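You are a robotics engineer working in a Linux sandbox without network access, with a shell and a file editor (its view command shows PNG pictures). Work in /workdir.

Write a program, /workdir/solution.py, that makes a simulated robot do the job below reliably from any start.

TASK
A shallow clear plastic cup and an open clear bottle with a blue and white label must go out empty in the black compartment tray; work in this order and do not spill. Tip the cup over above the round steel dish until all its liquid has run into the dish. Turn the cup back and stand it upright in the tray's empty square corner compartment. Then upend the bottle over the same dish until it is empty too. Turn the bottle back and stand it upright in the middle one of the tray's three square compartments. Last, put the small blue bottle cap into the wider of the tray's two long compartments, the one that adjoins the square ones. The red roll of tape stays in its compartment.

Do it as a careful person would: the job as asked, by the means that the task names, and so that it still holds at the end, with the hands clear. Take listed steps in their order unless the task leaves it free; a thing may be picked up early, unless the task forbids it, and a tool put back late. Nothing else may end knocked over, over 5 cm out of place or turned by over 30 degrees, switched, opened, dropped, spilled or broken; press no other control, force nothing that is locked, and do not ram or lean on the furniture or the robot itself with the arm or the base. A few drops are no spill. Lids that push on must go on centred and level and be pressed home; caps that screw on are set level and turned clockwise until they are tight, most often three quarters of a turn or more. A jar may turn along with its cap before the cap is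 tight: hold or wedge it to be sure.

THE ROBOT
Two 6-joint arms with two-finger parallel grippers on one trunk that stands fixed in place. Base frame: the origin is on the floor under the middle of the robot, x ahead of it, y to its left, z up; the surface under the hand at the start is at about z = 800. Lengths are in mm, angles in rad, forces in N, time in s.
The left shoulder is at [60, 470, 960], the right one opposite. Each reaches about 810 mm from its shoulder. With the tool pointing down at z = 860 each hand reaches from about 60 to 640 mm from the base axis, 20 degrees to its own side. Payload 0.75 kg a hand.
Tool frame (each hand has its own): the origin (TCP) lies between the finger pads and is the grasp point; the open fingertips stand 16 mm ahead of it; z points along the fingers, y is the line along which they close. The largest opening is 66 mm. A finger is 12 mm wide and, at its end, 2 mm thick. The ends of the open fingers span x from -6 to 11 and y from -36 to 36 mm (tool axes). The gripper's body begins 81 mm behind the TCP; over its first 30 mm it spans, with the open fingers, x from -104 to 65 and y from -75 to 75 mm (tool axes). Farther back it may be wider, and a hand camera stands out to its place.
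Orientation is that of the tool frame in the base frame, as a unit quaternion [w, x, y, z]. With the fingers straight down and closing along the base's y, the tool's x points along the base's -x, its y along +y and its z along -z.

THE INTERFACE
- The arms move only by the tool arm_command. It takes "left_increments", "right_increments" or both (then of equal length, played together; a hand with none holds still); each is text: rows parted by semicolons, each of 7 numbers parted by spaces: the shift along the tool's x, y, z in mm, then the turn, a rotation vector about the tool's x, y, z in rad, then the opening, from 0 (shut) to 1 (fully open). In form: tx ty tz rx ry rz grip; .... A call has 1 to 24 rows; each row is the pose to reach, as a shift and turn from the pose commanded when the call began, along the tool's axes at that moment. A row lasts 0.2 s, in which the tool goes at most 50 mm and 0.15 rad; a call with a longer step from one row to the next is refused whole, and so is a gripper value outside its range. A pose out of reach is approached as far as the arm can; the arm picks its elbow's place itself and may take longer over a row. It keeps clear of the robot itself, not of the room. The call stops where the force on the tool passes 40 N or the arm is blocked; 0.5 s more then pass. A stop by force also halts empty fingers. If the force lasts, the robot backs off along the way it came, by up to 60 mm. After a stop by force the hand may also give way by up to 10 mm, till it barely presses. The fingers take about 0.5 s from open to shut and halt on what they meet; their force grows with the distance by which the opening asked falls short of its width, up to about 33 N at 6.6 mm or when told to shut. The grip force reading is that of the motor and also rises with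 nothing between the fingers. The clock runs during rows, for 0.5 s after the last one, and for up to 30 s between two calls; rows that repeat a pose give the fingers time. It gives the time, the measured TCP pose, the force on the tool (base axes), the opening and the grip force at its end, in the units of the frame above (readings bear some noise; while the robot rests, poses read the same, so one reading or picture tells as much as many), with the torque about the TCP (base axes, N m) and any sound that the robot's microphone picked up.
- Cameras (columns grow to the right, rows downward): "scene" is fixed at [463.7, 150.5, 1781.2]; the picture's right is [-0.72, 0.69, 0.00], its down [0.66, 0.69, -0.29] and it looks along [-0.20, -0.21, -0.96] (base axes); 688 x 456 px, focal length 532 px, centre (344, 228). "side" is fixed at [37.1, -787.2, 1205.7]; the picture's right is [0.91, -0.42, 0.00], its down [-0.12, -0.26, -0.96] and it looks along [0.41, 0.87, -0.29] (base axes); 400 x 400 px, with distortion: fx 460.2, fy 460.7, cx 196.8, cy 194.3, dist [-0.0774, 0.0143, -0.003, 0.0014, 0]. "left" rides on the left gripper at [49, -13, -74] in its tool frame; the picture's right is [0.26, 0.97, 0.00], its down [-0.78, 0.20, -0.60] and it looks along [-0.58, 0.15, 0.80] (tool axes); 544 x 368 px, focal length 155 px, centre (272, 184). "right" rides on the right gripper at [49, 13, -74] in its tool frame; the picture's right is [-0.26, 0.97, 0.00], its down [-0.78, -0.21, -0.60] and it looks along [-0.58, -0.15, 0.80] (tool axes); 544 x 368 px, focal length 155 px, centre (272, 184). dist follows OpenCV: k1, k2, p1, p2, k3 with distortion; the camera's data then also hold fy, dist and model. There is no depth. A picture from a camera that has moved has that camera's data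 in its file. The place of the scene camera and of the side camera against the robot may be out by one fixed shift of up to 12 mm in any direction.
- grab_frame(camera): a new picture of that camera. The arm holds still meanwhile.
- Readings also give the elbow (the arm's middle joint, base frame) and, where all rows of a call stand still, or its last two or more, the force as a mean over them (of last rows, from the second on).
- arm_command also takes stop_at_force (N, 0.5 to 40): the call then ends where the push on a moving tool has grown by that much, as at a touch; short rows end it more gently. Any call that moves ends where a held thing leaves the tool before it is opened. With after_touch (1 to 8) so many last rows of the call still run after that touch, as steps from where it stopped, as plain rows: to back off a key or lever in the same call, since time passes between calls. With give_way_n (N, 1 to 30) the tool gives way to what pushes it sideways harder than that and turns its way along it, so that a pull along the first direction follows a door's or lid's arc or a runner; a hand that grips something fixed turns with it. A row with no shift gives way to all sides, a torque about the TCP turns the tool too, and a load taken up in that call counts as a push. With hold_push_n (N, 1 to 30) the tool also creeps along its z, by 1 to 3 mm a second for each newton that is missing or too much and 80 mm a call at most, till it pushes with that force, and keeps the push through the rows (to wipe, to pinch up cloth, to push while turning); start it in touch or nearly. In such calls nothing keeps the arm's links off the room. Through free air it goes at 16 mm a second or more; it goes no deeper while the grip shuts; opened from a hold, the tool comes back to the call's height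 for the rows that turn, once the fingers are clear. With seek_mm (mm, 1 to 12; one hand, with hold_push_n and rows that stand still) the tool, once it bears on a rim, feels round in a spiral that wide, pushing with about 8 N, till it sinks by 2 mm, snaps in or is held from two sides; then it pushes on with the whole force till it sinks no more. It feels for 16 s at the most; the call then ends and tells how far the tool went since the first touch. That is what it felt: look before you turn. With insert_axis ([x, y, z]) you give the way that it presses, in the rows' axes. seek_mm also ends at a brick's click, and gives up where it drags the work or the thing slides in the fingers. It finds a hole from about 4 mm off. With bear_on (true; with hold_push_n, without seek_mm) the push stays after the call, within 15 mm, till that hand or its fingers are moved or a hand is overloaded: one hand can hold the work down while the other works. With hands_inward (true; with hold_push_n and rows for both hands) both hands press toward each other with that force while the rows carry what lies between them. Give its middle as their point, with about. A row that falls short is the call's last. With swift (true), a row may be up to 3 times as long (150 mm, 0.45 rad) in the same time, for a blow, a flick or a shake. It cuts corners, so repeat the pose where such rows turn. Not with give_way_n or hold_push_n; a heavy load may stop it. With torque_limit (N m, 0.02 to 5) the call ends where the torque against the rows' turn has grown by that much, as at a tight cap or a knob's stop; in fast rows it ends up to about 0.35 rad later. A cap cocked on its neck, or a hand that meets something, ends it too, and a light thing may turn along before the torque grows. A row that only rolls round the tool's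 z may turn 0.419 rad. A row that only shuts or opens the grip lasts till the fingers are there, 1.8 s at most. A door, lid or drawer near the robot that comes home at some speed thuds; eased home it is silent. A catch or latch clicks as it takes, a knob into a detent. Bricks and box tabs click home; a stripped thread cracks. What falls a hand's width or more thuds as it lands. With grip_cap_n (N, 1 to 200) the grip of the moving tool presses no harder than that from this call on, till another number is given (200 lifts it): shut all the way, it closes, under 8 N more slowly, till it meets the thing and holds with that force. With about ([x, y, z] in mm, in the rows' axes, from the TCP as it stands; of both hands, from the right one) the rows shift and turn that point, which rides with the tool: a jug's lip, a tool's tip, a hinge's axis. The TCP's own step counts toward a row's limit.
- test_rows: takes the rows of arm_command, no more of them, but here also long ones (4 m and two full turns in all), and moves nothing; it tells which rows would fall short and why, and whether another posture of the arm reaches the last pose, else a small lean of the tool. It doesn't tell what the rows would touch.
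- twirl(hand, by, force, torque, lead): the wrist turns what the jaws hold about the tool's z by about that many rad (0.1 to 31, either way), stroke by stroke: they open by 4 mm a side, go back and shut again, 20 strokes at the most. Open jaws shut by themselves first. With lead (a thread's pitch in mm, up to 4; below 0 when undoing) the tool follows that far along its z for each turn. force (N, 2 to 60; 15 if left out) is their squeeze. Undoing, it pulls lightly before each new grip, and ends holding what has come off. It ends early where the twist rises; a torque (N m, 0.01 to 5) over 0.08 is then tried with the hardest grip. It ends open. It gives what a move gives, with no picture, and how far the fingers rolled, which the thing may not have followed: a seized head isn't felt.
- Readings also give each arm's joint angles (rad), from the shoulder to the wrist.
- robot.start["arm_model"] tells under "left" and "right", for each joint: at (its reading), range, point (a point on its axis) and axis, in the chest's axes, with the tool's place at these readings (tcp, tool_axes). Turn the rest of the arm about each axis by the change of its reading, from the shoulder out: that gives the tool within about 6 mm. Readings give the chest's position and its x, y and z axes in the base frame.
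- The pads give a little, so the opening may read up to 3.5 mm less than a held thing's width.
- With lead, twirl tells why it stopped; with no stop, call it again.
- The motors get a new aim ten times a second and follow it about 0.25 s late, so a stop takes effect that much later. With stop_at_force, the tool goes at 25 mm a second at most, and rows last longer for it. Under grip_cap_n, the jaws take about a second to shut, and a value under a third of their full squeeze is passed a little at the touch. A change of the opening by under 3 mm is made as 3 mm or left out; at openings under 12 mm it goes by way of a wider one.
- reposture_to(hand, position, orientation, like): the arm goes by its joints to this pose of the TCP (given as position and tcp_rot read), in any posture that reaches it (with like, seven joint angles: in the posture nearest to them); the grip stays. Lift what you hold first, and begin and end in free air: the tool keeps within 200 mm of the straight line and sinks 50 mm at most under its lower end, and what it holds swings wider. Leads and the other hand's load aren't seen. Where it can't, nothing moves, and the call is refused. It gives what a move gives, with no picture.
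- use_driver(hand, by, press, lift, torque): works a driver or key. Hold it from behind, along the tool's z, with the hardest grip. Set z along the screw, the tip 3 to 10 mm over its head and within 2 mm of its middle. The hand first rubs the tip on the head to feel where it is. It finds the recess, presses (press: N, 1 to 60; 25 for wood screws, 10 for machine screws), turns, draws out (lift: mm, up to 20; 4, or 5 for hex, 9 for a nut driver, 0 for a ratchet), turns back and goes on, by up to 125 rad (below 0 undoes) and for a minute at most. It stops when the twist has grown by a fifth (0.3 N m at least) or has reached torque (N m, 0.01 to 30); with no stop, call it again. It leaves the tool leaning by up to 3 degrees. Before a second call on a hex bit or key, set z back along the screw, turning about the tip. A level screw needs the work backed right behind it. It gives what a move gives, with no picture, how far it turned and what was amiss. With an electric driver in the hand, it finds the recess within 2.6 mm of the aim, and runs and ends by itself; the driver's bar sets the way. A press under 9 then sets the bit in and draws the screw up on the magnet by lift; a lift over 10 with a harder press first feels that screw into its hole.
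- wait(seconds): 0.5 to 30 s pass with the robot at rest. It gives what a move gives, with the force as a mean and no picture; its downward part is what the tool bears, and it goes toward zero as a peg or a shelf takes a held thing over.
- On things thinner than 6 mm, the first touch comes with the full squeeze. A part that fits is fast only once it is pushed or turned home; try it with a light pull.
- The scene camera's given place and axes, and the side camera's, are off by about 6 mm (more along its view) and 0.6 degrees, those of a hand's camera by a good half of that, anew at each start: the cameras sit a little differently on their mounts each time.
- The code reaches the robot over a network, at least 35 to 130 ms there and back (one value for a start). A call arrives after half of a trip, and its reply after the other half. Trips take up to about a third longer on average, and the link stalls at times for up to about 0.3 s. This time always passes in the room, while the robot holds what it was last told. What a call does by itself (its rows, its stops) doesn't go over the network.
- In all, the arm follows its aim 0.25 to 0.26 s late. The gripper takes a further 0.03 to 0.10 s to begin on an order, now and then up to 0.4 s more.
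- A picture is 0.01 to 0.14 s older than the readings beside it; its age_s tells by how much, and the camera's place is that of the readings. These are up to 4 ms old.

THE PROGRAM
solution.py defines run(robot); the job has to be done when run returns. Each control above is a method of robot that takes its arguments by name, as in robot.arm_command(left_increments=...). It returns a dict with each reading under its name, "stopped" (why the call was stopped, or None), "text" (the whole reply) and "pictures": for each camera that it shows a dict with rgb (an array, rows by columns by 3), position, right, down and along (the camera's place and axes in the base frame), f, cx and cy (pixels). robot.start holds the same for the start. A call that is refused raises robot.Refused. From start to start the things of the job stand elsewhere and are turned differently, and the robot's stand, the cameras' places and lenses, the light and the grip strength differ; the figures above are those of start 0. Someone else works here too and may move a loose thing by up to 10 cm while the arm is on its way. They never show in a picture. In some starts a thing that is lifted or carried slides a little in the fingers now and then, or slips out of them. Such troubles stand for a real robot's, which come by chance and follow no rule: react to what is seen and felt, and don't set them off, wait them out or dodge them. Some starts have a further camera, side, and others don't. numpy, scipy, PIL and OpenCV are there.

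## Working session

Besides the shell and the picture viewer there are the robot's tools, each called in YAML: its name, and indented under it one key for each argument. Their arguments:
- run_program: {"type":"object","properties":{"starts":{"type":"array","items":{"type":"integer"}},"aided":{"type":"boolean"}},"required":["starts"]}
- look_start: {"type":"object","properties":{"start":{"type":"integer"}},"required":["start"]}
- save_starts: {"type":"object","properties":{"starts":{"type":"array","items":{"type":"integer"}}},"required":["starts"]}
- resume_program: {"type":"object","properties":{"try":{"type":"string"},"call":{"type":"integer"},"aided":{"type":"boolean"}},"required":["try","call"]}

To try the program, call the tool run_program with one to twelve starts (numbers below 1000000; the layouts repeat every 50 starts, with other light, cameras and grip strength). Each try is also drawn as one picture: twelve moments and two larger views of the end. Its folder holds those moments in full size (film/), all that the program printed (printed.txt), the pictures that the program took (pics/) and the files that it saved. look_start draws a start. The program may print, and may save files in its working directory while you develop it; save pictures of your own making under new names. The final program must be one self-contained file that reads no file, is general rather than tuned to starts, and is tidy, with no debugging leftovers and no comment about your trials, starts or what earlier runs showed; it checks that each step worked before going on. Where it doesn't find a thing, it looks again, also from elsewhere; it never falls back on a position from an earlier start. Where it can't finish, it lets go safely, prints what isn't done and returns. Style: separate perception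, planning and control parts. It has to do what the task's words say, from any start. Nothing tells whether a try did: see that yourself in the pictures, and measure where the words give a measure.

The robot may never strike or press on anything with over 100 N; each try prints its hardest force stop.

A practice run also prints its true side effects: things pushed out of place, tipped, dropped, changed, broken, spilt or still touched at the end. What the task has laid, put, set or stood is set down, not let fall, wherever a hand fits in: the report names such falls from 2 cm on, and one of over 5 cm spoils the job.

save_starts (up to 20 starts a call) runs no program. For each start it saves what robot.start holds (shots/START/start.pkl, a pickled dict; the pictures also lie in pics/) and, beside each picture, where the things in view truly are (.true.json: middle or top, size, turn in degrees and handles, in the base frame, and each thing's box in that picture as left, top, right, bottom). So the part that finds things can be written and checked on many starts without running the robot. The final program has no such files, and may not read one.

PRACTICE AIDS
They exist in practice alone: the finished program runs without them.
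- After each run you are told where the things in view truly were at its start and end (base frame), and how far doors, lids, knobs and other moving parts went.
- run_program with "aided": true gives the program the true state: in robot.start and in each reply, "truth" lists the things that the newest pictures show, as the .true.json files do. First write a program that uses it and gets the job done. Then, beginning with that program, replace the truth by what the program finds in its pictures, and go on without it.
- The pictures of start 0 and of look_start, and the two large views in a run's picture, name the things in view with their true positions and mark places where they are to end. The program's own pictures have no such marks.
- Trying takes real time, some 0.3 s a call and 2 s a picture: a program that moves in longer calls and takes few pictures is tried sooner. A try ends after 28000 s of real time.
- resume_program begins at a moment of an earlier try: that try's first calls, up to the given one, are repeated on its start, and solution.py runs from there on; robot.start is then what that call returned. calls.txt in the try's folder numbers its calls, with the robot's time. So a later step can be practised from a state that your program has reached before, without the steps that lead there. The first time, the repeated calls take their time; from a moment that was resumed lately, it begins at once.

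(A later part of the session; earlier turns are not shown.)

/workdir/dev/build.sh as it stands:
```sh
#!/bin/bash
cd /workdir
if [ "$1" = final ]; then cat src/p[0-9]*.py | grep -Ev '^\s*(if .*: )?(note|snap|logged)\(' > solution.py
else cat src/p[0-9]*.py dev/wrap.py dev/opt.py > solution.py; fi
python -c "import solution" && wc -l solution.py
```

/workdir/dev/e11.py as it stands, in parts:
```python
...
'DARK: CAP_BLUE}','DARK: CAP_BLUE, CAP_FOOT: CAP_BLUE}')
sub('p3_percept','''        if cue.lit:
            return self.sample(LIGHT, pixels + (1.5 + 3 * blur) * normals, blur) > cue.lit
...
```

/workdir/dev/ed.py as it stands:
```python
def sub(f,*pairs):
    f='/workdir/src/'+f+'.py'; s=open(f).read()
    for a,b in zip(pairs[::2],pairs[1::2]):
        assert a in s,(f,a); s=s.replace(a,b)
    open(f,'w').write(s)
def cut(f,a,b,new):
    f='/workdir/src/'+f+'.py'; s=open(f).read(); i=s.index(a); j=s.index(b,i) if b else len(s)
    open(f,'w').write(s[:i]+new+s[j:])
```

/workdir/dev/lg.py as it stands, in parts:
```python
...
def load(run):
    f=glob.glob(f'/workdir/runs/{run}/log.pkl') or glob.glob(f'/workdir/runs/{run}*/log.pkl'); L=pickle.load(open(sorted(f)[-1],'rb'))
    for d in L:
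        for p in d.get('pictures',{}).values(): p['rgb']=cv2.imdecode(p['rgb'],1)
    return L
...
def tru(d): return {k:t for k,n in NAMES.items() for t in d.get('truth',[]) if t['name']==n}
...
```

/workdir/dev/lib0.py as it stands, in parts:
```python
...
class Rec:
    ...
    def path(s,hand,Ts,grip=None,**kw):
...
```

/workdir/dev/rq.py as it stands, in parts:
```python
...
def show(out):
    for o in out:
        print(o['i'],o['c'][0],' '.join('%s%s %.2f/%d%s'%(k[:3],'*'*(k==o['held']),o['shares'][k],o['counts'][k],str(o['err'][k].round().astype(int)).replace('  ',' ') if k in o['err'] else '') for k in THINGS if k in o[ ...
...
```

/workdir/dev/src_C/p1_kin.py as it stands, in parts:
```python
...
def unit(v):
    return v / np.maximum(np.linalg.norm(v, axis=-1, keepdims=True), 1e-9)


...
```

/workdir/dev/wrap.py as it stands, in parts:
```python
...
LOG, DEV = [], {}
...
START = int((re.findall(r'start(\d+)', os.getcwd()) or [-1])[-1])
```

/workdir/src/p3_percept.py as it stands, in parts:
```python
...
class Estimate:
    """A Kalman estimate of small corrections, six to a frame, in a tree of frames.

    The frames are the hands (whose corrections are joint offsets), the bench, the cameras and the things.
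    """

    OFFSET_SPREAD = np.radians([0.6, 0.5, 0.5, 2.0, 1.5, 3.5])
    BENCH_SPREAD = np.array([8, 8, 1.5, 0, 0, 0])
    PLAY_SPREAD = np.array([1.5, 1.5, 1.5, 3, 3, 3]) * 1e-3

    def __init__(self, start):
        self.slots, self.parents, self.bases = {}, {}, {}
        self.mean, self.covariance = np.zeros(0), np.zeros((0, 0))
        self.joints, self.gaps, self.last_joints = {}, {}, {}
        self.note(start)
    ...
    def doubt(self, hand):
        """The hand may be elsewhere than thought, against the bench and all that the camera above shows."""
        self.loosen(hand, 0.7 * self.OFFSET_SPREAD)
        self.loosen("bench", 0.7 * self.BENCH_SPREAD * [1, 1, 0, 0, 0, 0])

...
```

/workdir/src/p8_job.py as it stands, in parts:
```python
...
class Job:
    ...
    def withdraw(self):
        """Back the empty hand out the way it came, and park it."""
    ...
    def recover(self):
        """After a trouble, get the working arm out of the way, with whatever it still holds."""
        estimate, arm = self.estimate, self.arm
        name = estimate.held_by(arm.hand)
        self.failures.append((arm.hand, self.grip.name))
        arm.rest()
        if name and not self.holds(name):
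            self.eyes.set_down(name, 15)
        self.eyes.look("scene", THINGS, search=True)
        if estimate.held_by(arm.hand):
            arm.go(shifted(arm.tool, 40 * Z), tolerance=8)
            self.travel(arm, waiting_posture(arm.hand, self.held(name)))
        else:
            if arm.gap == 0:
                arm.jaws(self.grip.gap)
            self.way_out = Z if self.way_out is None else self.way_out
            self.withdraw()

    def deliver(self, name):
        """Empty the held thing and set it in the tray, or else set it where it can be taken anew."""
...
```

```bash
cat /tmp/bash_jobs.1000/36bda92b6412/stdout | sed 's/np.float64//g'
```

```text
20 runs
== base
 amiss [(('h', 'bottle'), 21), (('h', 'cap'), 1), (('h', 'cap*'), 1), (('s', 'bottle'), 139), (('s', 'cap*'), 4)]
 retry [(('h', 'bottle'), 21), (('h', 'bottle*'), 1), (('h', 'cap'), 2), (('h', 'cap*'), 1), (('h', 'cup'), 4), (('h', 'tray'), 3), (('s', 'bottle'), 290), (('s', 'cap'), 1), (('s', 'cap*'), 11), (('s', 'cup'), 9), (('s', 'dish'), 4)]
  bottle-tray 38 rms [1.2 1.7 2.1] worst [((4.2), '011_start22', 117), ((3.9), '011_start22', 114), ((3.7), '011_start18', 143)]
  cap-tray 52 rms [1.9 0.8 1.3] worst [((3.8), '011_start15', 163), ((3.4), '011_start21', 207), ((3.1), '011_start21', 203)]
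  cup-tray 36 rms [0.7 1.  1.8] worst [((2.9), '011_start20', 53), ((1.9), '011_start20', 56), ((1.8), '010_start9', 51)]
== C
 amiss [(('h', 'bottle'), 21), (('h', 'cap'), 1), (('s', 'bottle'), 138), (('s', 'cap*'), 4), (('s', 'cup*'), 1)]
 retry [(('h', 'bottle'), 21), (('h', 'bottle*'), 1), (('h', 'cap'), 2), (('h', 'cap*'), 1), (('h', 'cup'), 1), (('h', 'tray'), 2), (('s', 'bottle'), 291), (('s', 'bottle*'), 1), (('s', 'cap'), 1), (('s', 'cap*'), 11), (('s', 'cup'), 6), (('s', 'cup*'), 1), (('s', 'dish'), 4)]
  bottle-tray 38 rms [1.2 1.8 2.2] worst [((4.3), '011_start22', 117), ((4.0), '011_start22', 114), ((3.5), '011_start18', 143)]
  cap-tray 52 rms [2.  0.8 1.4] worst [((5.0), '010_start9', 166), ((3.6), '010_start9', 161), ((3.6), '011_start15', 163)]
  cup-tray 36 rms [0.7 1.  1.8] worst [((2.7), '011_start20', 53), ((1.9), '010_start9', 51), ((1.8), '011_start20', 56)]
```

```bash
cd /workdir/dev; python - <<'E'
import pickle,glob
for f in sorted(glob.glob('/tmp/rq/C/*.pkl')):
    out=pickle.load(open(f,'rb')); print(f[10:-4],[ (o['i'],o['c'][0]) for o in out if any(n.startswith('amiss') and 'bottle' in n for n in o['notes']) and 'bottle' in o['wanted']][:12])
E
python - <<'E'
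import pickle,sys
sys.path.insert(0,'/workdir/dev')
from rq import show
show(pickle.load(open('/tmp/rq/C/011_start22.pkl','rb'))[24:44])
E
```

```text
010_start10 [(129, 'r'), (133, 's'), (134, 's'), (199, 's'), (203, 's')]
010_start11 [(141, 'l'), (145, 's'), (146, 's'), (185, 's'), (209, 's'), (213, 's'), (225, 's'), (226, 's'), (227, 's'), (228, 's')]
010_start12 [(122, 'l'), (126, 's'), (127, 's'), (162, 's'), (187, 's'), (191, 's'), (202, 's'), (203, 's'), (204, 's'), (205, 's')]
010_start13 [(58, 's'), (132, 'r'), (136, 's'), (137, 's'), (182, 's'), (183, 's'), (184, 's'), (185, 's')]
010_start2 [(130, 'l'), (134, 's'), (135, 's'), (163, 's'), (168, 's'), (181, 's'), (182, 's'), (183, 's'), (184, 's')]
010_start7 [(128, 'r'), (132, 's'), (133, 's'), (173, 's'), (197, 's'), (201, 's'), (217, 's'), (218, 's'), (219, 's'), (220, 's')]
010_start8 [(117, 'l')]
010_start9 [(125, 'r'), (129, 's'), (130, 's'), (179, 's'), (180, 's'), (181, 's'), (182, 's')]
011_start14 [(145, 'r'), (150, 's'), (151, 's'), (175, 's'), (179, 's'), (190, 's'), (191, 's'), (192, 's'), (193, 's')]
011_start15 [(132, 'l'), (136, 's'), (137, 's'), (176, 's'), (177, 's'), (178, 's'), (179, 's')]
011_start16 [(136, 'l'), (140, 's')]
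011_start17 [(134, 'l'), (138, 's'), (139, 's'), (174, 's'), (203, 's'), (207, 's'), (219, 's'), (220, 's'), (221, 's'), (222, 's'), (224, 's'), (226, 's')]
011_start18 [(152, 'r'), (156, 's'), (157, 's'), (201, 's'), (202, 's'), (203, 's'), (204, 's')]
011_start19 [(131, 'l'), (135, 's'), (136, 's'), (158, 's'), (161, 's'), (165, 's'), (176, 's'), (177, 's'), (178, 's'), (179, 's')]
011_start20 [(131, 'r'), (136, 's'), (137, 's'), (160, 's'), (164, 's'), (176, 's'), (177, 's'), (178, 's'), (179, 's')]
011_start21 [(134, 'l'), (138, 's'), (139, 's'), (179, 's'), (218, 's'), (219, 's'), (220, 's')]
011_start22 [(122, 'r'), (179, 'r'), (183, 's'), (184, 's'), (209, 's'), (213, 's'), (225, 's'), (226, 's'), (227, 's'), (228, 's')]
011_start23 [(141, 'l'), (145, 's'), (146, 's'), (193, 's'), (222, 's'), (228, 's'), (240, 's'), (241, 's'), (242, 's'), (243, 's')]
012_start124 [(137, 'l'), (141, 's'), (142, 's'), (179, 's'), (204, 's'), (208, 's'), (222, 's'), (225, 's')]
012_start125 [(140, 'l')]
86 s tra 0.90/62 cup 0.86/56[-1 -3 0] bot 0.97/69[ 2 -6 -1] cap 1.00/24[ 2 -7 -1] dis 0.66/56[ 0 -4 -1] | 
88 r tra 1.00/21 | 
91 r bot 0.50/84[ 2 -5 -1] dis 0.65/23[ 1 -4 -1] | 
95 r bot 0.55/84[ 2 -5 -2] dis 0.57/21[ 1 -4 -1] | 
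98 r bot 0.61/75[ 3 -4 -1] cap 0.90/10[ 3 -6 -1] dis 0.55/11[ 1 -4 -1] | 
104 r bot* 0.86/65[ 3 -4 0] cap 1.00/11[ 3 -6 -1] dis 0.60/10[ 1 -4 -1] | 
106 r bot* 0.71/65[ 3 -4 -1] cap 0.92/24[ 2 -6 -1] dis 1.00/4[ 1 -4 -1] | retry bottle 0.31 0.71 65 True
109 r bot* 0.69/70[ 0 -6 -2] | 
110 s tra 1.00/38[-1 -2 0] cup 0.86/56[ 1 -2 -1] bot* 0.90/52[ 0 -7 -2] cap 1.00/24[ 3 -6 -1] dis 0.55/56[ 2 -4 -1] | 
114 r bot* 0.67/70[ 1 -6 -2] | 
115 s tra 1.00/38[-1 -2 0] cup 0.86/56[ 1 -3 -1] bot* 0.91/55[ 1 -6 -2] cap 1.00/24[ 3 -6 -1] dis 0.55/56[ 2 -4 -1] | 
117 r bot* 0.67/70[ 1 -7 -1] | 
122 r tra 1.00/5[ 0 -2 0] cap 1.00/29[ 3 -6 -1] dis 0.64/11[ 2 -4 -1] | retry bottle 0.18 0.23 74 False amiss bottle 0.18/74
126 s tra 0.90/62 cup 0.86/56[ 1 -3 -1] bot 0.78/69[ 0 -6 -1] cap 1.00/24[ 3 -6 -1] dis 0.66/56[ 2 -4 -1] | retry bottle 0.12 0.21 68 False retry bottle 0.12 0.78 68 True
128 r tra 1.00/21 bot 0.59/73[ 0 -6 -1] | 
131 r tra 1.00/11[ 0 -3 0] bot 0.61/84[ 1 -7 -2] cap 0.96/27[ 3 -6 -1] dis 0.73/11[ 2 -4 -1] | 
135 r tra 0.75/4[ 0 -3 0] bot 0.63/84[ 1 -7 -2] cap 1.00/28[ 2 -6 -1] dis 1.00/6[ 2 -4 -1] | 
137 r bot 0.70/71[ 1 -7 -2] cap 1.00/9[ 2 -6 -1] | 
141 r bot* 0.73/64[ 1 -6 -2] cap 1.00/10[ 2 -6 -1] | 
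143 r bot* 0.83/64[ 1 -7 -2] | 
```

```bash
cd /workdir/dev; while pgrep -f "rq.py" >/dev/null; do sleep 20; done; python rc.py base C | sed 's/np.float64//g'; cat /tmp/rq_*.txt
```

```text
Still running in the background as job /tmp/bash_jobs.1000/782dd94bad50 (pid 11144).
```

```bash
ls /tmp/rq/base | wc -l; ls /tmp/rq/C | wc -l; ps aux | grep rq.py | head
```

```text
44
41
agent    11827  0.0  0.0   4320  2652 ?        S    06:17   0:00 grep rq.py
```

```bash
cd /workdir/dev; for k in $(seq 56); do pgrep -f "python3.13 rq" >/dev/null || break; sleep 10; done; ls /tmp/rq/C | wc -l; python rc.py base C | sed 's/np.float64//g'; cat /tmp/rq_*.txt
```

```text
63
63 runs
== base
 amiss [(('h', 'bottle'), 67), (('h', 'cap'), 17), (('h', 'cap*'), 4), (('h', 'cup'), 1), (('h', 'dish'), 2), (('h', 'tray'), 13), (('s', 'bottle'), 338), (('s', 'cap'), 2), (('s', 'cap*'), 9), (('s', 'cup*'), 13), (('s', 'dish'), 4)]
 retry [(('h', 'bottle'), 70), (('h', 'bottle*'), 3), (('h', 'cap'), 22), (('h', 'cap*'), 8), (('h', 'cup'), 27), (('h', 'cup*'), 2), (('h', 'dish'), 11), (('h', 'tray'), 39), (('s', 'bottle'), 730), (('s', 'bottle*'), 2), (('s', 'cap'), 12), (('s', 'cap*'), 36), (('s', 'cup'), 26), (('s', 'cup*'), 18), (('s', 'dish'), 17), (('s', 'tray'), 12)]
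  bottle-dish 9 rms [1.8 1.2 1.4] worst [((3.2), '015_start9', 134), ((2.8), '015_start6', 148), ((2.4), '015_start2', 122)]
  bottle-tray 59 rms [1.2 1.8 2. ] worst [((4.2), '011_start22', 117), ((4.0), '050_start55', 211), ((3.9), '011_start22', 114)]
  cap-tray 79 rms [1.8 0.8 1.4] worst [((3.8), '011_start15', 163), ((3.4), '011_start21', 207), ((3.2), '015_start9', 485)]
  cup-dish 10 rms [1.1 0.8 0.9] worst [((2.3), '015_start6', 49), ((1.8), '015_start5', 39), ((1.5), '015_start6', 59)]
  cup-tray 48 rms [0.7 1.4 2.8] worst [((5.2), '050_start55', 131), ((4.4), '050_start55', 129), ((3.9), '050_start55', 133)]
== C
 amiss [(('h', 'bottle'), 66), (('h', 'cap'), 12), (('h', 'cap*'), 2), (('h', 'cup'), 1), (('h', 'tray'), 10), (('s', 'bottle'), 344), (('s', 'cap'), 2), (('s', 'cap*'), 8), (('s', 'cup*'), 1), (('s', 'dish'), 2)]
 retry [(('h', 'bottle'), 69), (('h', 'bottle*'), 3), (('h', 'cap'), 18), (('h', 'cap*'), 8), (('h', 'cup'), 14), (('h', 'dish'), 7), (('h', 'tray'), 28), (('s', 'bottle'), 736), (('s', 'bottle*'), 2), (('s', 'cap'), 11), (('s', 'cap*'), 37), (('s', 'cup'), 16), (('s', 'cup*'), 3), (('s', 'dish'), 13), (('s', 'tray'), 8)]
  bottle-dish 9 rms [1.5 1.6 1.4] worst [((3.6), '050_start59', 107), ((3.1), '015_start9', 134), ((2.8), '015_start6', 148)]
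  bottle-tray 59 rms [1.1 1.8 2. ] worst [((4.3), '011_start22', 117), ((4.0), '011_start22', 114), ((3.5), '011_start18', 143)]
  cap-tray 79 rms [2.  0.8 1.5] worst [((5.0), '010_start9', 166), ((3.6), '010_start9', 161), ((3.6), '011_start15', 163)]
  cup-dish 10 rms [0.9 0.8 0.9] worst [((2.0), '015_start6', 49), ((1.7), '015_start5', 39), ((1.5), '050_start52', 39)]
  cup-tray 48 rms [0.7 1.5 2.8] worst [((5.4), '050_start55', 131), ((4.3), '050_start55', 129), ((4.1), '050_start55', 133)]
```

```bash
cd /workdir/dev; python - <<'E'
import pickle,glob,numpy as np
np.set_printoptions(precision=1,suppress=True,linewidth=200)
O=[]
for f in sorted(glob.glob('/tmp/rq/C/*.pkl')):
    r=f[10:-4]
    try: B=pickle.load(open(f.replace('/C/','/base/'),'rb'))
    except: continue
    C=pickle.load(open(f,'rb')); O.append([C[-1]['off'][h] for h in ('left','right')])
    if r=='051_start313': continue
    big=[]
    for b,c in zip(B,C):
        h=c['held']
        if h:
            t='tray' if c['goal'] or 'tray' in c['wanted'] else 'dish' if 'dish' in c['wanted'] else None
            if t:
                d=(c['pos'][h]-c['pos'][t])-(b['pos'][h]-b['pos'][t])
                if np.linalg.norm(d)>3: big.append((c['i'],c['c'][0],h,t,d))
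        for n in c['notes']:
            w=n.split()
            if w[0]=='retry' and c['c']!='scene' and w[1] in('dish','tray') and int(w[4])>=10: big.append((c['i'],n))
    if big: print(r,*big)
O=np.degrees(np.array(O)); print(O.std(0).round(2))
E
```

```text
010_start11 (102, 's', 'bottle', 'tray', array([-4.2,  2.2, -0.1])) (106, 's', 'bottle', 'tray', array([-4.3, -1.5,  0.4]))
010_start9 (89, 's', 'bottle', 'tray', array([-0.9,  2.4,  2.5])) (92, 's', 'bottle', 'tray', array([0.4, 5.5, 3. ])) (114, 'r', 'bottle', 'tray', array([-3.3, -2. ,  4.1])) (115, 's', 'bottle', 'tray', array([-2.6, -1.9,  4.1])) (117, 'r', 'bottle', 'tray', array([-3.2, -1.7,  3.8])) (120, 's', 'bottle', 'tray', array([-2.5, -2.1,  4. ])) (163, 's', 'cap', 'tray', array([ 4.1, -0.5,  2.1])) (166, 'r', 'cap', 'tray', array([ 5.1, -1.1,  3.6]))
011_start15 (124, 'l', 'bottle', 'tray', array([ 0.1, -6.7,  0.4])) (125, 's', 'bottle', 'tray', array([ 0.1, -6.9,  0. ])) (127, 'l', 'bottle', 'tray', array([-0.2, -4.3,  0.3]))
011_start23 (129, 's', 'bottle', 'tray', array([ 3. , -1.7,  0.8])) (132, 'l', 'bottle', 'tray', array([ 3.3, -2.5,  1.6])) (133, 's', 'bottle', 'tray', array([ 2.4, -1.8,  1.2])) (136, 'l', 'bottle', 'tray', array([ 4.1, -3.1,  2.5]))
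012_start129 (200, 's', 'cap', 'tray', array([ 3.9, -0.7,  2.4]))
015_start2 (119, 's', 'bottle', 'dish', array([-5.7, -3.4,  1. ])) (122, 'r', 'bottle', 'dish', array([-5.5, -1.6,  0.6])) (124, 's', 'bottle', 'dish', array([-5.4, -0.9,  0.9])) (125, 'r', 'bottle', 'dish', array([-6.9, -3.4,  1.6])) (140, 's', 'bottle', 'tray', array([ 7. , -8.8,  1. ])) (141, 'r', 'bottle', 'tray', array([ 6.5, -8.6,  1.2])) (144, 's', 'bottle', 'tray', array([ 6.8, -8.8,  1.3])) (145, 'r', 'bottle', 'tray', array([ 6.6, -8.6,  1.4])) (147, 'r', 'bottle', 'tray', array([ 6.3, -8.5,  1.5])) (148, 's', 'bottle', 'tray', array([ 5. , -7.3,  1.2])) (150, 'r', 'bottle', 'tray', array([ 5.9, -8.1,  1.1]))
048_start200 (175, 'retry tray 0.5 0.8 10 False')
048_start208 (108, 'l', 'bottle', 'dish', array([-0.3,  3. , -0.5])) (122, 's', 'bottle', 'tray', array([-1.8,  3.8, -0.3])) (123, 'retry tray 0.53 0.94 17 True') (132, 'retry tray 0.56 0.67 18 True') (134, 'retry tray 0.55 0.55 22 False')
048_start211 (139, 'retry tray 0.47 0.73 15 True') (141, 'retry tray 0.53 0.53 19 False')
048_start234 (132, 'retry tray 0.47 0.53 15 False') (134, 'retry tray 0.53 0.53 19 False')
048_start237 (56, 'retry tray 0.52 0.52 25 False')
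049_start250 (60, 'l', 'cup', 'tray', array([ 1.2, -0.6, -5. ]))
049_start278 (131, 's', 'bottle', 'tray', array([0.2, 3.2, 1.1])) (138, 's', 'bottle', 'tray', array([ 5.4, -0.7,  3.1])) (141, 's', 'bottle', 'tray', array([ 0.8,  1.1, -5.9])) (144, 'r', 'bottle', 'tray', array([ 1.1,  2.7, -6.6])) (148, 's', 'bottle', 'tray', array([ 1. ,  2.3, -6.1])) (149, 'r', 'bottle', 'tray', array([ 0.6,  2.5, -5.8])) (152, 'r', 'bottle', 'tray', array([-0.1,  2.5, -4.4])) (153, 's', 'bottle', 'tray', array([ 0.7,  2.2, -4.5])) (155, 'r', 'bottle', 'tray', array([ 0.6,  0.7, -3.1]))
049_start50 (174, 'retry tray 0.58 0.6 12 False') (238, 'r', 'bottle', 'tray', array([ 2.4,  2. , -0.2]))
049_start78 (140, 'r', 'bottle', 'tray', array([ 5.7, -0.4, -1.3]))
050_start55 (208, 'r', 'bottle', 'tray', array([-0.5, -3.2, -0.3])) (211, 'r', 'bottle', 'tray', array([-0.6, -5.2, -0.2])) (245, 's', 'cap', 'tray', array([3. , 0.4, 1.2]))
050_start59 (107, 'r', 'bottle', 'dish', array([-3.6, -2.7,  3.4])) (107, 'retry dish 0.46 0.69 13 True')
051_start308 (133, 'retry tray 0.5 0.56 18 False')
051_start310 (137, 'r', 'bottle', 'tray', array([-0.7, -2.9, -0.2]))
[[0.8 0.3 0.4 2.  1.2 2.8]
 [0.8 0.3 0.4 2.  1.4 2.3]]
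```

```bash
cd /workdir/dev; export OMP_NUM_THREADS=1 OPENBLAS_NUM_THREADS=1; cat > rd.py <<'E'
from lg import *
tags=sys.argv[1].split(',')
for a in sys.argv[2:]:
    r,i0,i1=a.split(':'); L=pickle.load(open(f'/workdir/runs/{r}/log.pkl','rb')); D=[pickle.load(open(f'/tmp/rq/{t}/{r}.pkl','rb')) for t in tags]; print(r)
    for os_ in zip(*D):
        i=os_[0]['i']; h=os_[0]['held']
        if not int(i0)<=i<=int(i1) or not h: continue
        T=tru(L[i]); s=''
        for o in os_:
            s+=' | %.2f/%d'%(o['shares'].get(h,0),o['counts'].get(h,0))
            if h in T:
                ax=(T[h]['centre']+o['err'][h]-o['pos'][h]); s+=' e%s lean%s'%(o['err'][h].round(1),np.degrees(unit(ax)[:2]).round(1))
            s+=' '+' '.join(n for n in o['notes'] if h in n)
        print(i,os_[0]['c'][0],h,'true tilt',T[h]['tilt'] if h in T else '',s)
E
python rd.py base,C 015_start2:90:152 011_start15:90:130 010_start9:70:122 | cut -c1-230
```

```text
015_start2
114 r bottle true tilt 0  | 0.82/61 e[-3.8  3.4 -1.9] lean[-1.3 -0.9]  | 0.82/61 e[-6.4  1.8 -2. ] lean[1.  0.6] 
117 r bottle true tilt 0  | 0.78/63 e[-4.8  2.5 -3.6] lean[-1.1 -1.1]  | 0.85/62 e[-7.4  0.9 -3.5] lean[1.5 0.8] 
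119 s bottle true tilt 6  | 0.90/48 e[-6.6  2.6 -2.8] lean[ 3.3 -4.3]  | 0.84/44 e[-9.2  0.7 -2.6] lean[ 6.  -2.7] 
122 r bottle true tilt 6  | 0.83/63 e[-6.2  1.6 -2. ] lean[ 3.7 -2.9]  | 0.76/62 e[-8.7  0.4 -2.2] lean[ 6.2 -2.1] 
124 s bottle true tilt 6  | 0.85/55 e[-7.1  0.7 -3.5] lean[ 4. -3.]  | 0.79/52 e[-9.6  0.  -3.2] lean[ 6.4 -2.3] 
125 r bottle true tilt 6  | 0.78/63 e[-6.6  0.9 -3.2] lean[ 3.7 -2.7]  | 0.80/61 e[-9.6 -0.7 -2.5] lean[ 7.  -0.8] 
132 r bottle true tilt 138  | 0.84/63 e[-7.7  3.8 -4.5] lean[ 14.  -38.3]  | 0.80/61 e[-8.1 -0.5 -4.1] lean[ 15.9 -34.1] 
136 r bottle true tilt 6  | 0.78/63 e[-4.8  1.5 -4.2] lean[ 1.9 -4.4]  | 0.82/61 e[-8.5 -0.4 -2.6] lean[ 7.  -1.3] 
140 s bottle true tilt 2  | 0.43/72 e[-9.   3.8 -3.1] lean[ 3.5 -4.5]  | 0.64/56 e[-7.2  0.6 -2. ] lean[0. 0.] 
141 r bottle true tilt 2  | 0.79/63 e[-8.4  4.1 -2.9] lean[ 3.1 -4.9]  | 0.75/61 e[-7.   0.9 -1.5] lean[-0.2 -0.5] 
144 s bottle true tilt 2  | 0.46/72 e[-9.4  3.6 -2.9] lean[ 3.3 -4.5]  | 0.66/56 e[-7.8  0.3 -1.5] lean[-0.1 -0. ] 
145 r bottle true tilt 2  | 0.78/63 e[-8.9  3.7 -2.8] lean[ 3.3 -4.5]  | 0.77/61 e[-7.6  0.5 -1.3] lean[-0.1 -0.1] 
147 r bottle true tilt 2  | 0.78/63 e[-8.1  3.8 -3.2] lean[ 3.3 -4.1]  | 0.80/61 e[-6.8  0.6 -1.6] lean[0.1 0.2] 
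148 s bottle true tilt 2  | 0.62/56 e[-7.8  3.5 -2.9] lean[ 2.7 -3.7]  | 0.65/57 e[-7.   0.8 -1.7] lean[0.1 0.1] 
150 r bottle true tilt 2  | 0.76/63 e[-7.6  4.  -3.7] lean[ 3.  -4.4]  | 0.82/61 e[-6.5  1.  -2.5] lean[-0.1 -0.2] 
011_start15
100 l bottle true tilt 0  | 0.77/60 e[ 3.1 -0.7  0.5] lean[-0.5 -0.6]  | 0.77/60 e[ 2.9 -0.4  0.3] lean[-0.5 -0.7] 
102 l bottle true tilt 0  | 0.74/61 e[ 3.4 -0.   0.1] lean[-0.5 -0.9]  | 0.74/61 e[ 3.2  0.3 -0.1] lean[-0.5 -0.9] 
104 l bottle true tilt 7  | 0.75/61 e[ 2.   0.5 -0.3] lean[-5.4 -4.6]  | 0.74/61 e[ 1.8  0.9 -0.5] lean[-5.4 -4.6] 
105 s bottle true tilt 7  | 0.56/62 e[1.7 1.  0.3] lean[-5.6 -4.2]  | 0.56/62 e[1.5 1.3 0.1] lean[-5.6 -4.2] 
112 l bottle true tilt 137  | 0.78/58 e[ 1.7  1.5 -1.1] lean[-36.3  12. ]  | 0.71/58 e[ 1.1  0.3 -1.8] lean[-35.7  12.7] 
116 l bottle true tilt 7  | 0.80/59 e[ 1.4  0.4 -0.9] lean[-6.  -4.7]  | 0.78/59 e[ 1.5  0.4 -0.8] lean[-6.1 -4.8] 
119 l bottle true tilt 2  | 0.77/57 e[ 0.2  1.  -1.8] lean[-1.2  0.3]  | 0.67/58 e[ 0.3 -0.8 -0.9] lean[-0.7  1.5] 
120 s bottle true tilt 2  | 0.93/41 e[ 0.6  1.4 -2.4] lean[-1.3  0.5]  | 0.90/41 e[ 0.4 -0.5 -1.8] lean[-0.9  2. ] 
124 l bottle true tilt 3  | 0.71/56 e[ 0.   1.6 -1.6] lean[ 2.3 -2.5]  | 0.70/57 e[ 0.4 -1.7 -1.2] lean[2.4 0.2] 
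125 s bottle true tilt 3  | 0.77/39 e[ 0.5  1.9 -3.6] lean[ 2.4 -2.4]  | 0.79/39 e[ 0.8 -1.4 -3.7] lean[2.4 0.5] 
127 l bottle true tilt 3  | 0.69/54 e[-0.1  1.6 -1.9] lean[-0.1 -2.9]  | 0.63/57 e[-0.  -0.8 -1.8] lean[ 0.  -1.3] 
010_start9
84 r bottle true tilt 0  | 0.72/61 e[4.9 5.6 0.3] lean[0.6 0.1]  | 0.74/61 e[4.8 9.8 1.1] lean[ 0.6 -1.4] 
86 r bottle true tilt 0  | 0.74/61 e[ 4.4  5.8 -0.2] lean[ 0.4 -0.2]  | 0.71/62 e[ 4.5 10.4  1. ] lean[ 0.5 -1.6] 
88 r bottle true tilt 8  | 0.74/61 e[ 4.5  5.6 -1.3] lean[ 6.9 -2.6]  | 0.67/63 e[4.9 8.1 0.6] lean[ 6.9 -3.3] 
89 s bottle true tilt 8  | 0.73/67 e[ 5.2  5.5 -1.6] lean[ 6.9 -2.8]  | 0.65/65 e[5.  7.7 0.5] lean[ 6.9 -3.4] 
91 r bottle true tilt 7  | 0.74/61 e[ 4.5  4.1 -2.3] lean[ 7.6 -0.2]  | 0.64/61 e[5.1 7.8 0.3] lean[ 6.9 -2. ] 
92 s bottle true tilt 7  | 0.64/69 e[ 4.6  3.7 -2.5] lean[ 7.6 -0.1]  | 0.69/68 e[5.2 7.5 0.2] lean[ 6.9 -2.1] 
100 r bottle true tilt 152  | 0.68/60 e[ 4.7  6.  -1.6] lean[ -4.  -27.4]  | 0.67/61 e[ 7.1  7.2 -4. ] lean[ -5.6 -27.4] 
106 r bottle true tilt 7  | 0.79/61 e[ 4.1  3.6 -1.5] lean[ 7.3 -1.1]  | 0.68/63 e[6.2 9.7 2.6] lean[ 6.7 -3.6] 
110 r bottle true tilt 0  | 0.77/60 e[5.1 4.2 0.2] lean[0.3 0.3]  | 0.74/62 e[-0.1  6.8  2.6] lean[2.5 0.3] 
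111 s bottle true tilt 0  | 0.93/58 e[5.2 4.1 1.4] lean[0.3 0.3]  | 0.95/57 e[2.1 5.1 0.5] lean[1.5 1.2] retry bottle 0.3 0.95 57 True
114 r bottle true tilt 1  | 0.77/60 e[5.3 4.1 1.4] lean[-0.2 -0.2]  | 0.73/62 e[-1.5  2.2  5.2] lean[1.8 1. ] 
115 s bottle true tilt 1  | 0.93/58 e[5.1 4.2 1.4] lean[-0.1 -0.2]  | 0.84/58 e[-1.4  2.3  5.3] lean[1.5 1.1] 
117 r bottle true tilt 1  | 0.70/60 e[4.7 4.  0.8] lean[-0.5 -0.1]  | 0.70/61 e[-1.8  2.2  4.4] lean[1.7 1.2] 
120 s bottle true tilt 0  | 1.00/58 e[5.4 4.2 0.8] lean[-0.3 -0.2]  | 0.90/58 e[-0.9  2.3  4.6] lean[1.4 1.3] 
```

```bash
cd /workdir/dev; export OMP_NUM_THREADS=1 OPENBLAS_NUM_THREADS=1; python - <<'E'
from ed import *
sub('p3_percept','np.radians([0.6, 0.5, 0.5, 2.0, 1.5, 3.5])','np.radians([0.8, 0.5, 0.5, 2.0, 1.5, 3.5])')
sub('p8_job','''            self.way_out = Z if self.way_out is None else self.way_out
            self.withdraw()
''','''            self.way_out = Z if self.way_out is None else self.way_out
            self.withdraw()
        estimate.doubt(arm.hand)
''')
E
cat > opt.py <<'E'
_ADD = {321: (-16, 14), 323: (20, 10), 324: (8, -20), 325: (-20, -10), 326: (18, -14)}.get(START)
_ei = Estimate.__init__
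def _e(s, start):
    if _ADD:
        p = start["pictures"]["scene"]; p["position"] = np.array(p["position"]) + [*_ADD, 0]
        LOG[0]["pictures"]["scene"]["position"] = p["position"]
    _ei(s, start)
Estimate.__init__ = _e
E
./build.sh; cat tl.py
```

```text
1916 solution.py
from lg import *
def in_tray(T,k):
    tr=pose([*T['tray']['centre'][:2],800],about(Z,np.radians(T['tray']['yaw']+90))); return ','.join('%d'%round(v) for v in apply(inverse(tr),np.array([T[k]['centre']]))[0])+'t%d'%T[k]['tilt']
def track(L,a=0,b=9999):
    last={}; out=[]; T={}; held=None; rel=None
    for i,d in enumerate(L):
        if not a<=i<=b: continue
        if d['call']=='note':
            w=d['text'].split()
            if w[0]=='errand': out.append(f"|{i} {w[1]} {w[2][0]}{float(w[3]):.0f}")
            elif w[0]=='pour': out.append(f"p{w[2]}/{float(w[3]):.0f}")
            elif w[0]=='gripped': held=w[1]
            elif w[0] not in ('amiss','search','retry','tilt','goal','release'): out.append(f"<{i} {d['text'][:70]}>")
        if d.get('stopped'): out.append(f"<{i} STOP {d['stopped'][:100]}>")
        T.update(tru(d))
        if held and d['call']=='arm_command':
            txt=[v for k,v in d['kw'].items() if 'incre' in k][0]
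            if float(txt.split()[-1])>0: out.append(f"let@{i} {rel}"); last.pop(held,None); wait=held; held=None
            elif held in T and 'tray' in T: rel=in_tray(T,held)
        for k,t in tru(d).items():
            c=np.array(t['centre'])
            if k!=held:
                if k in last and np.abs(c-last[k]).max()>=(2 if k=='tray' else 5 if k=='dish' else 12): out.append(f"<{i} MOVED {k}{(c-last[k]).astype(int)}t{t.get('tilt')}>"); last[k]=c
                last.setdefault(k,c)
    print(' '.join(out),'|| END',*[in_tray(T,k) for k in ('cup','bottle','cap')])
if __name__=='__main__':
    for r in sorted(glob.glob(f'/workdir/runs/{sys.argv[1]}*/log.pkl')): print(r.split('/')[-2][4:],end=' '); track(pickle.load(open(r,'rb')))
```

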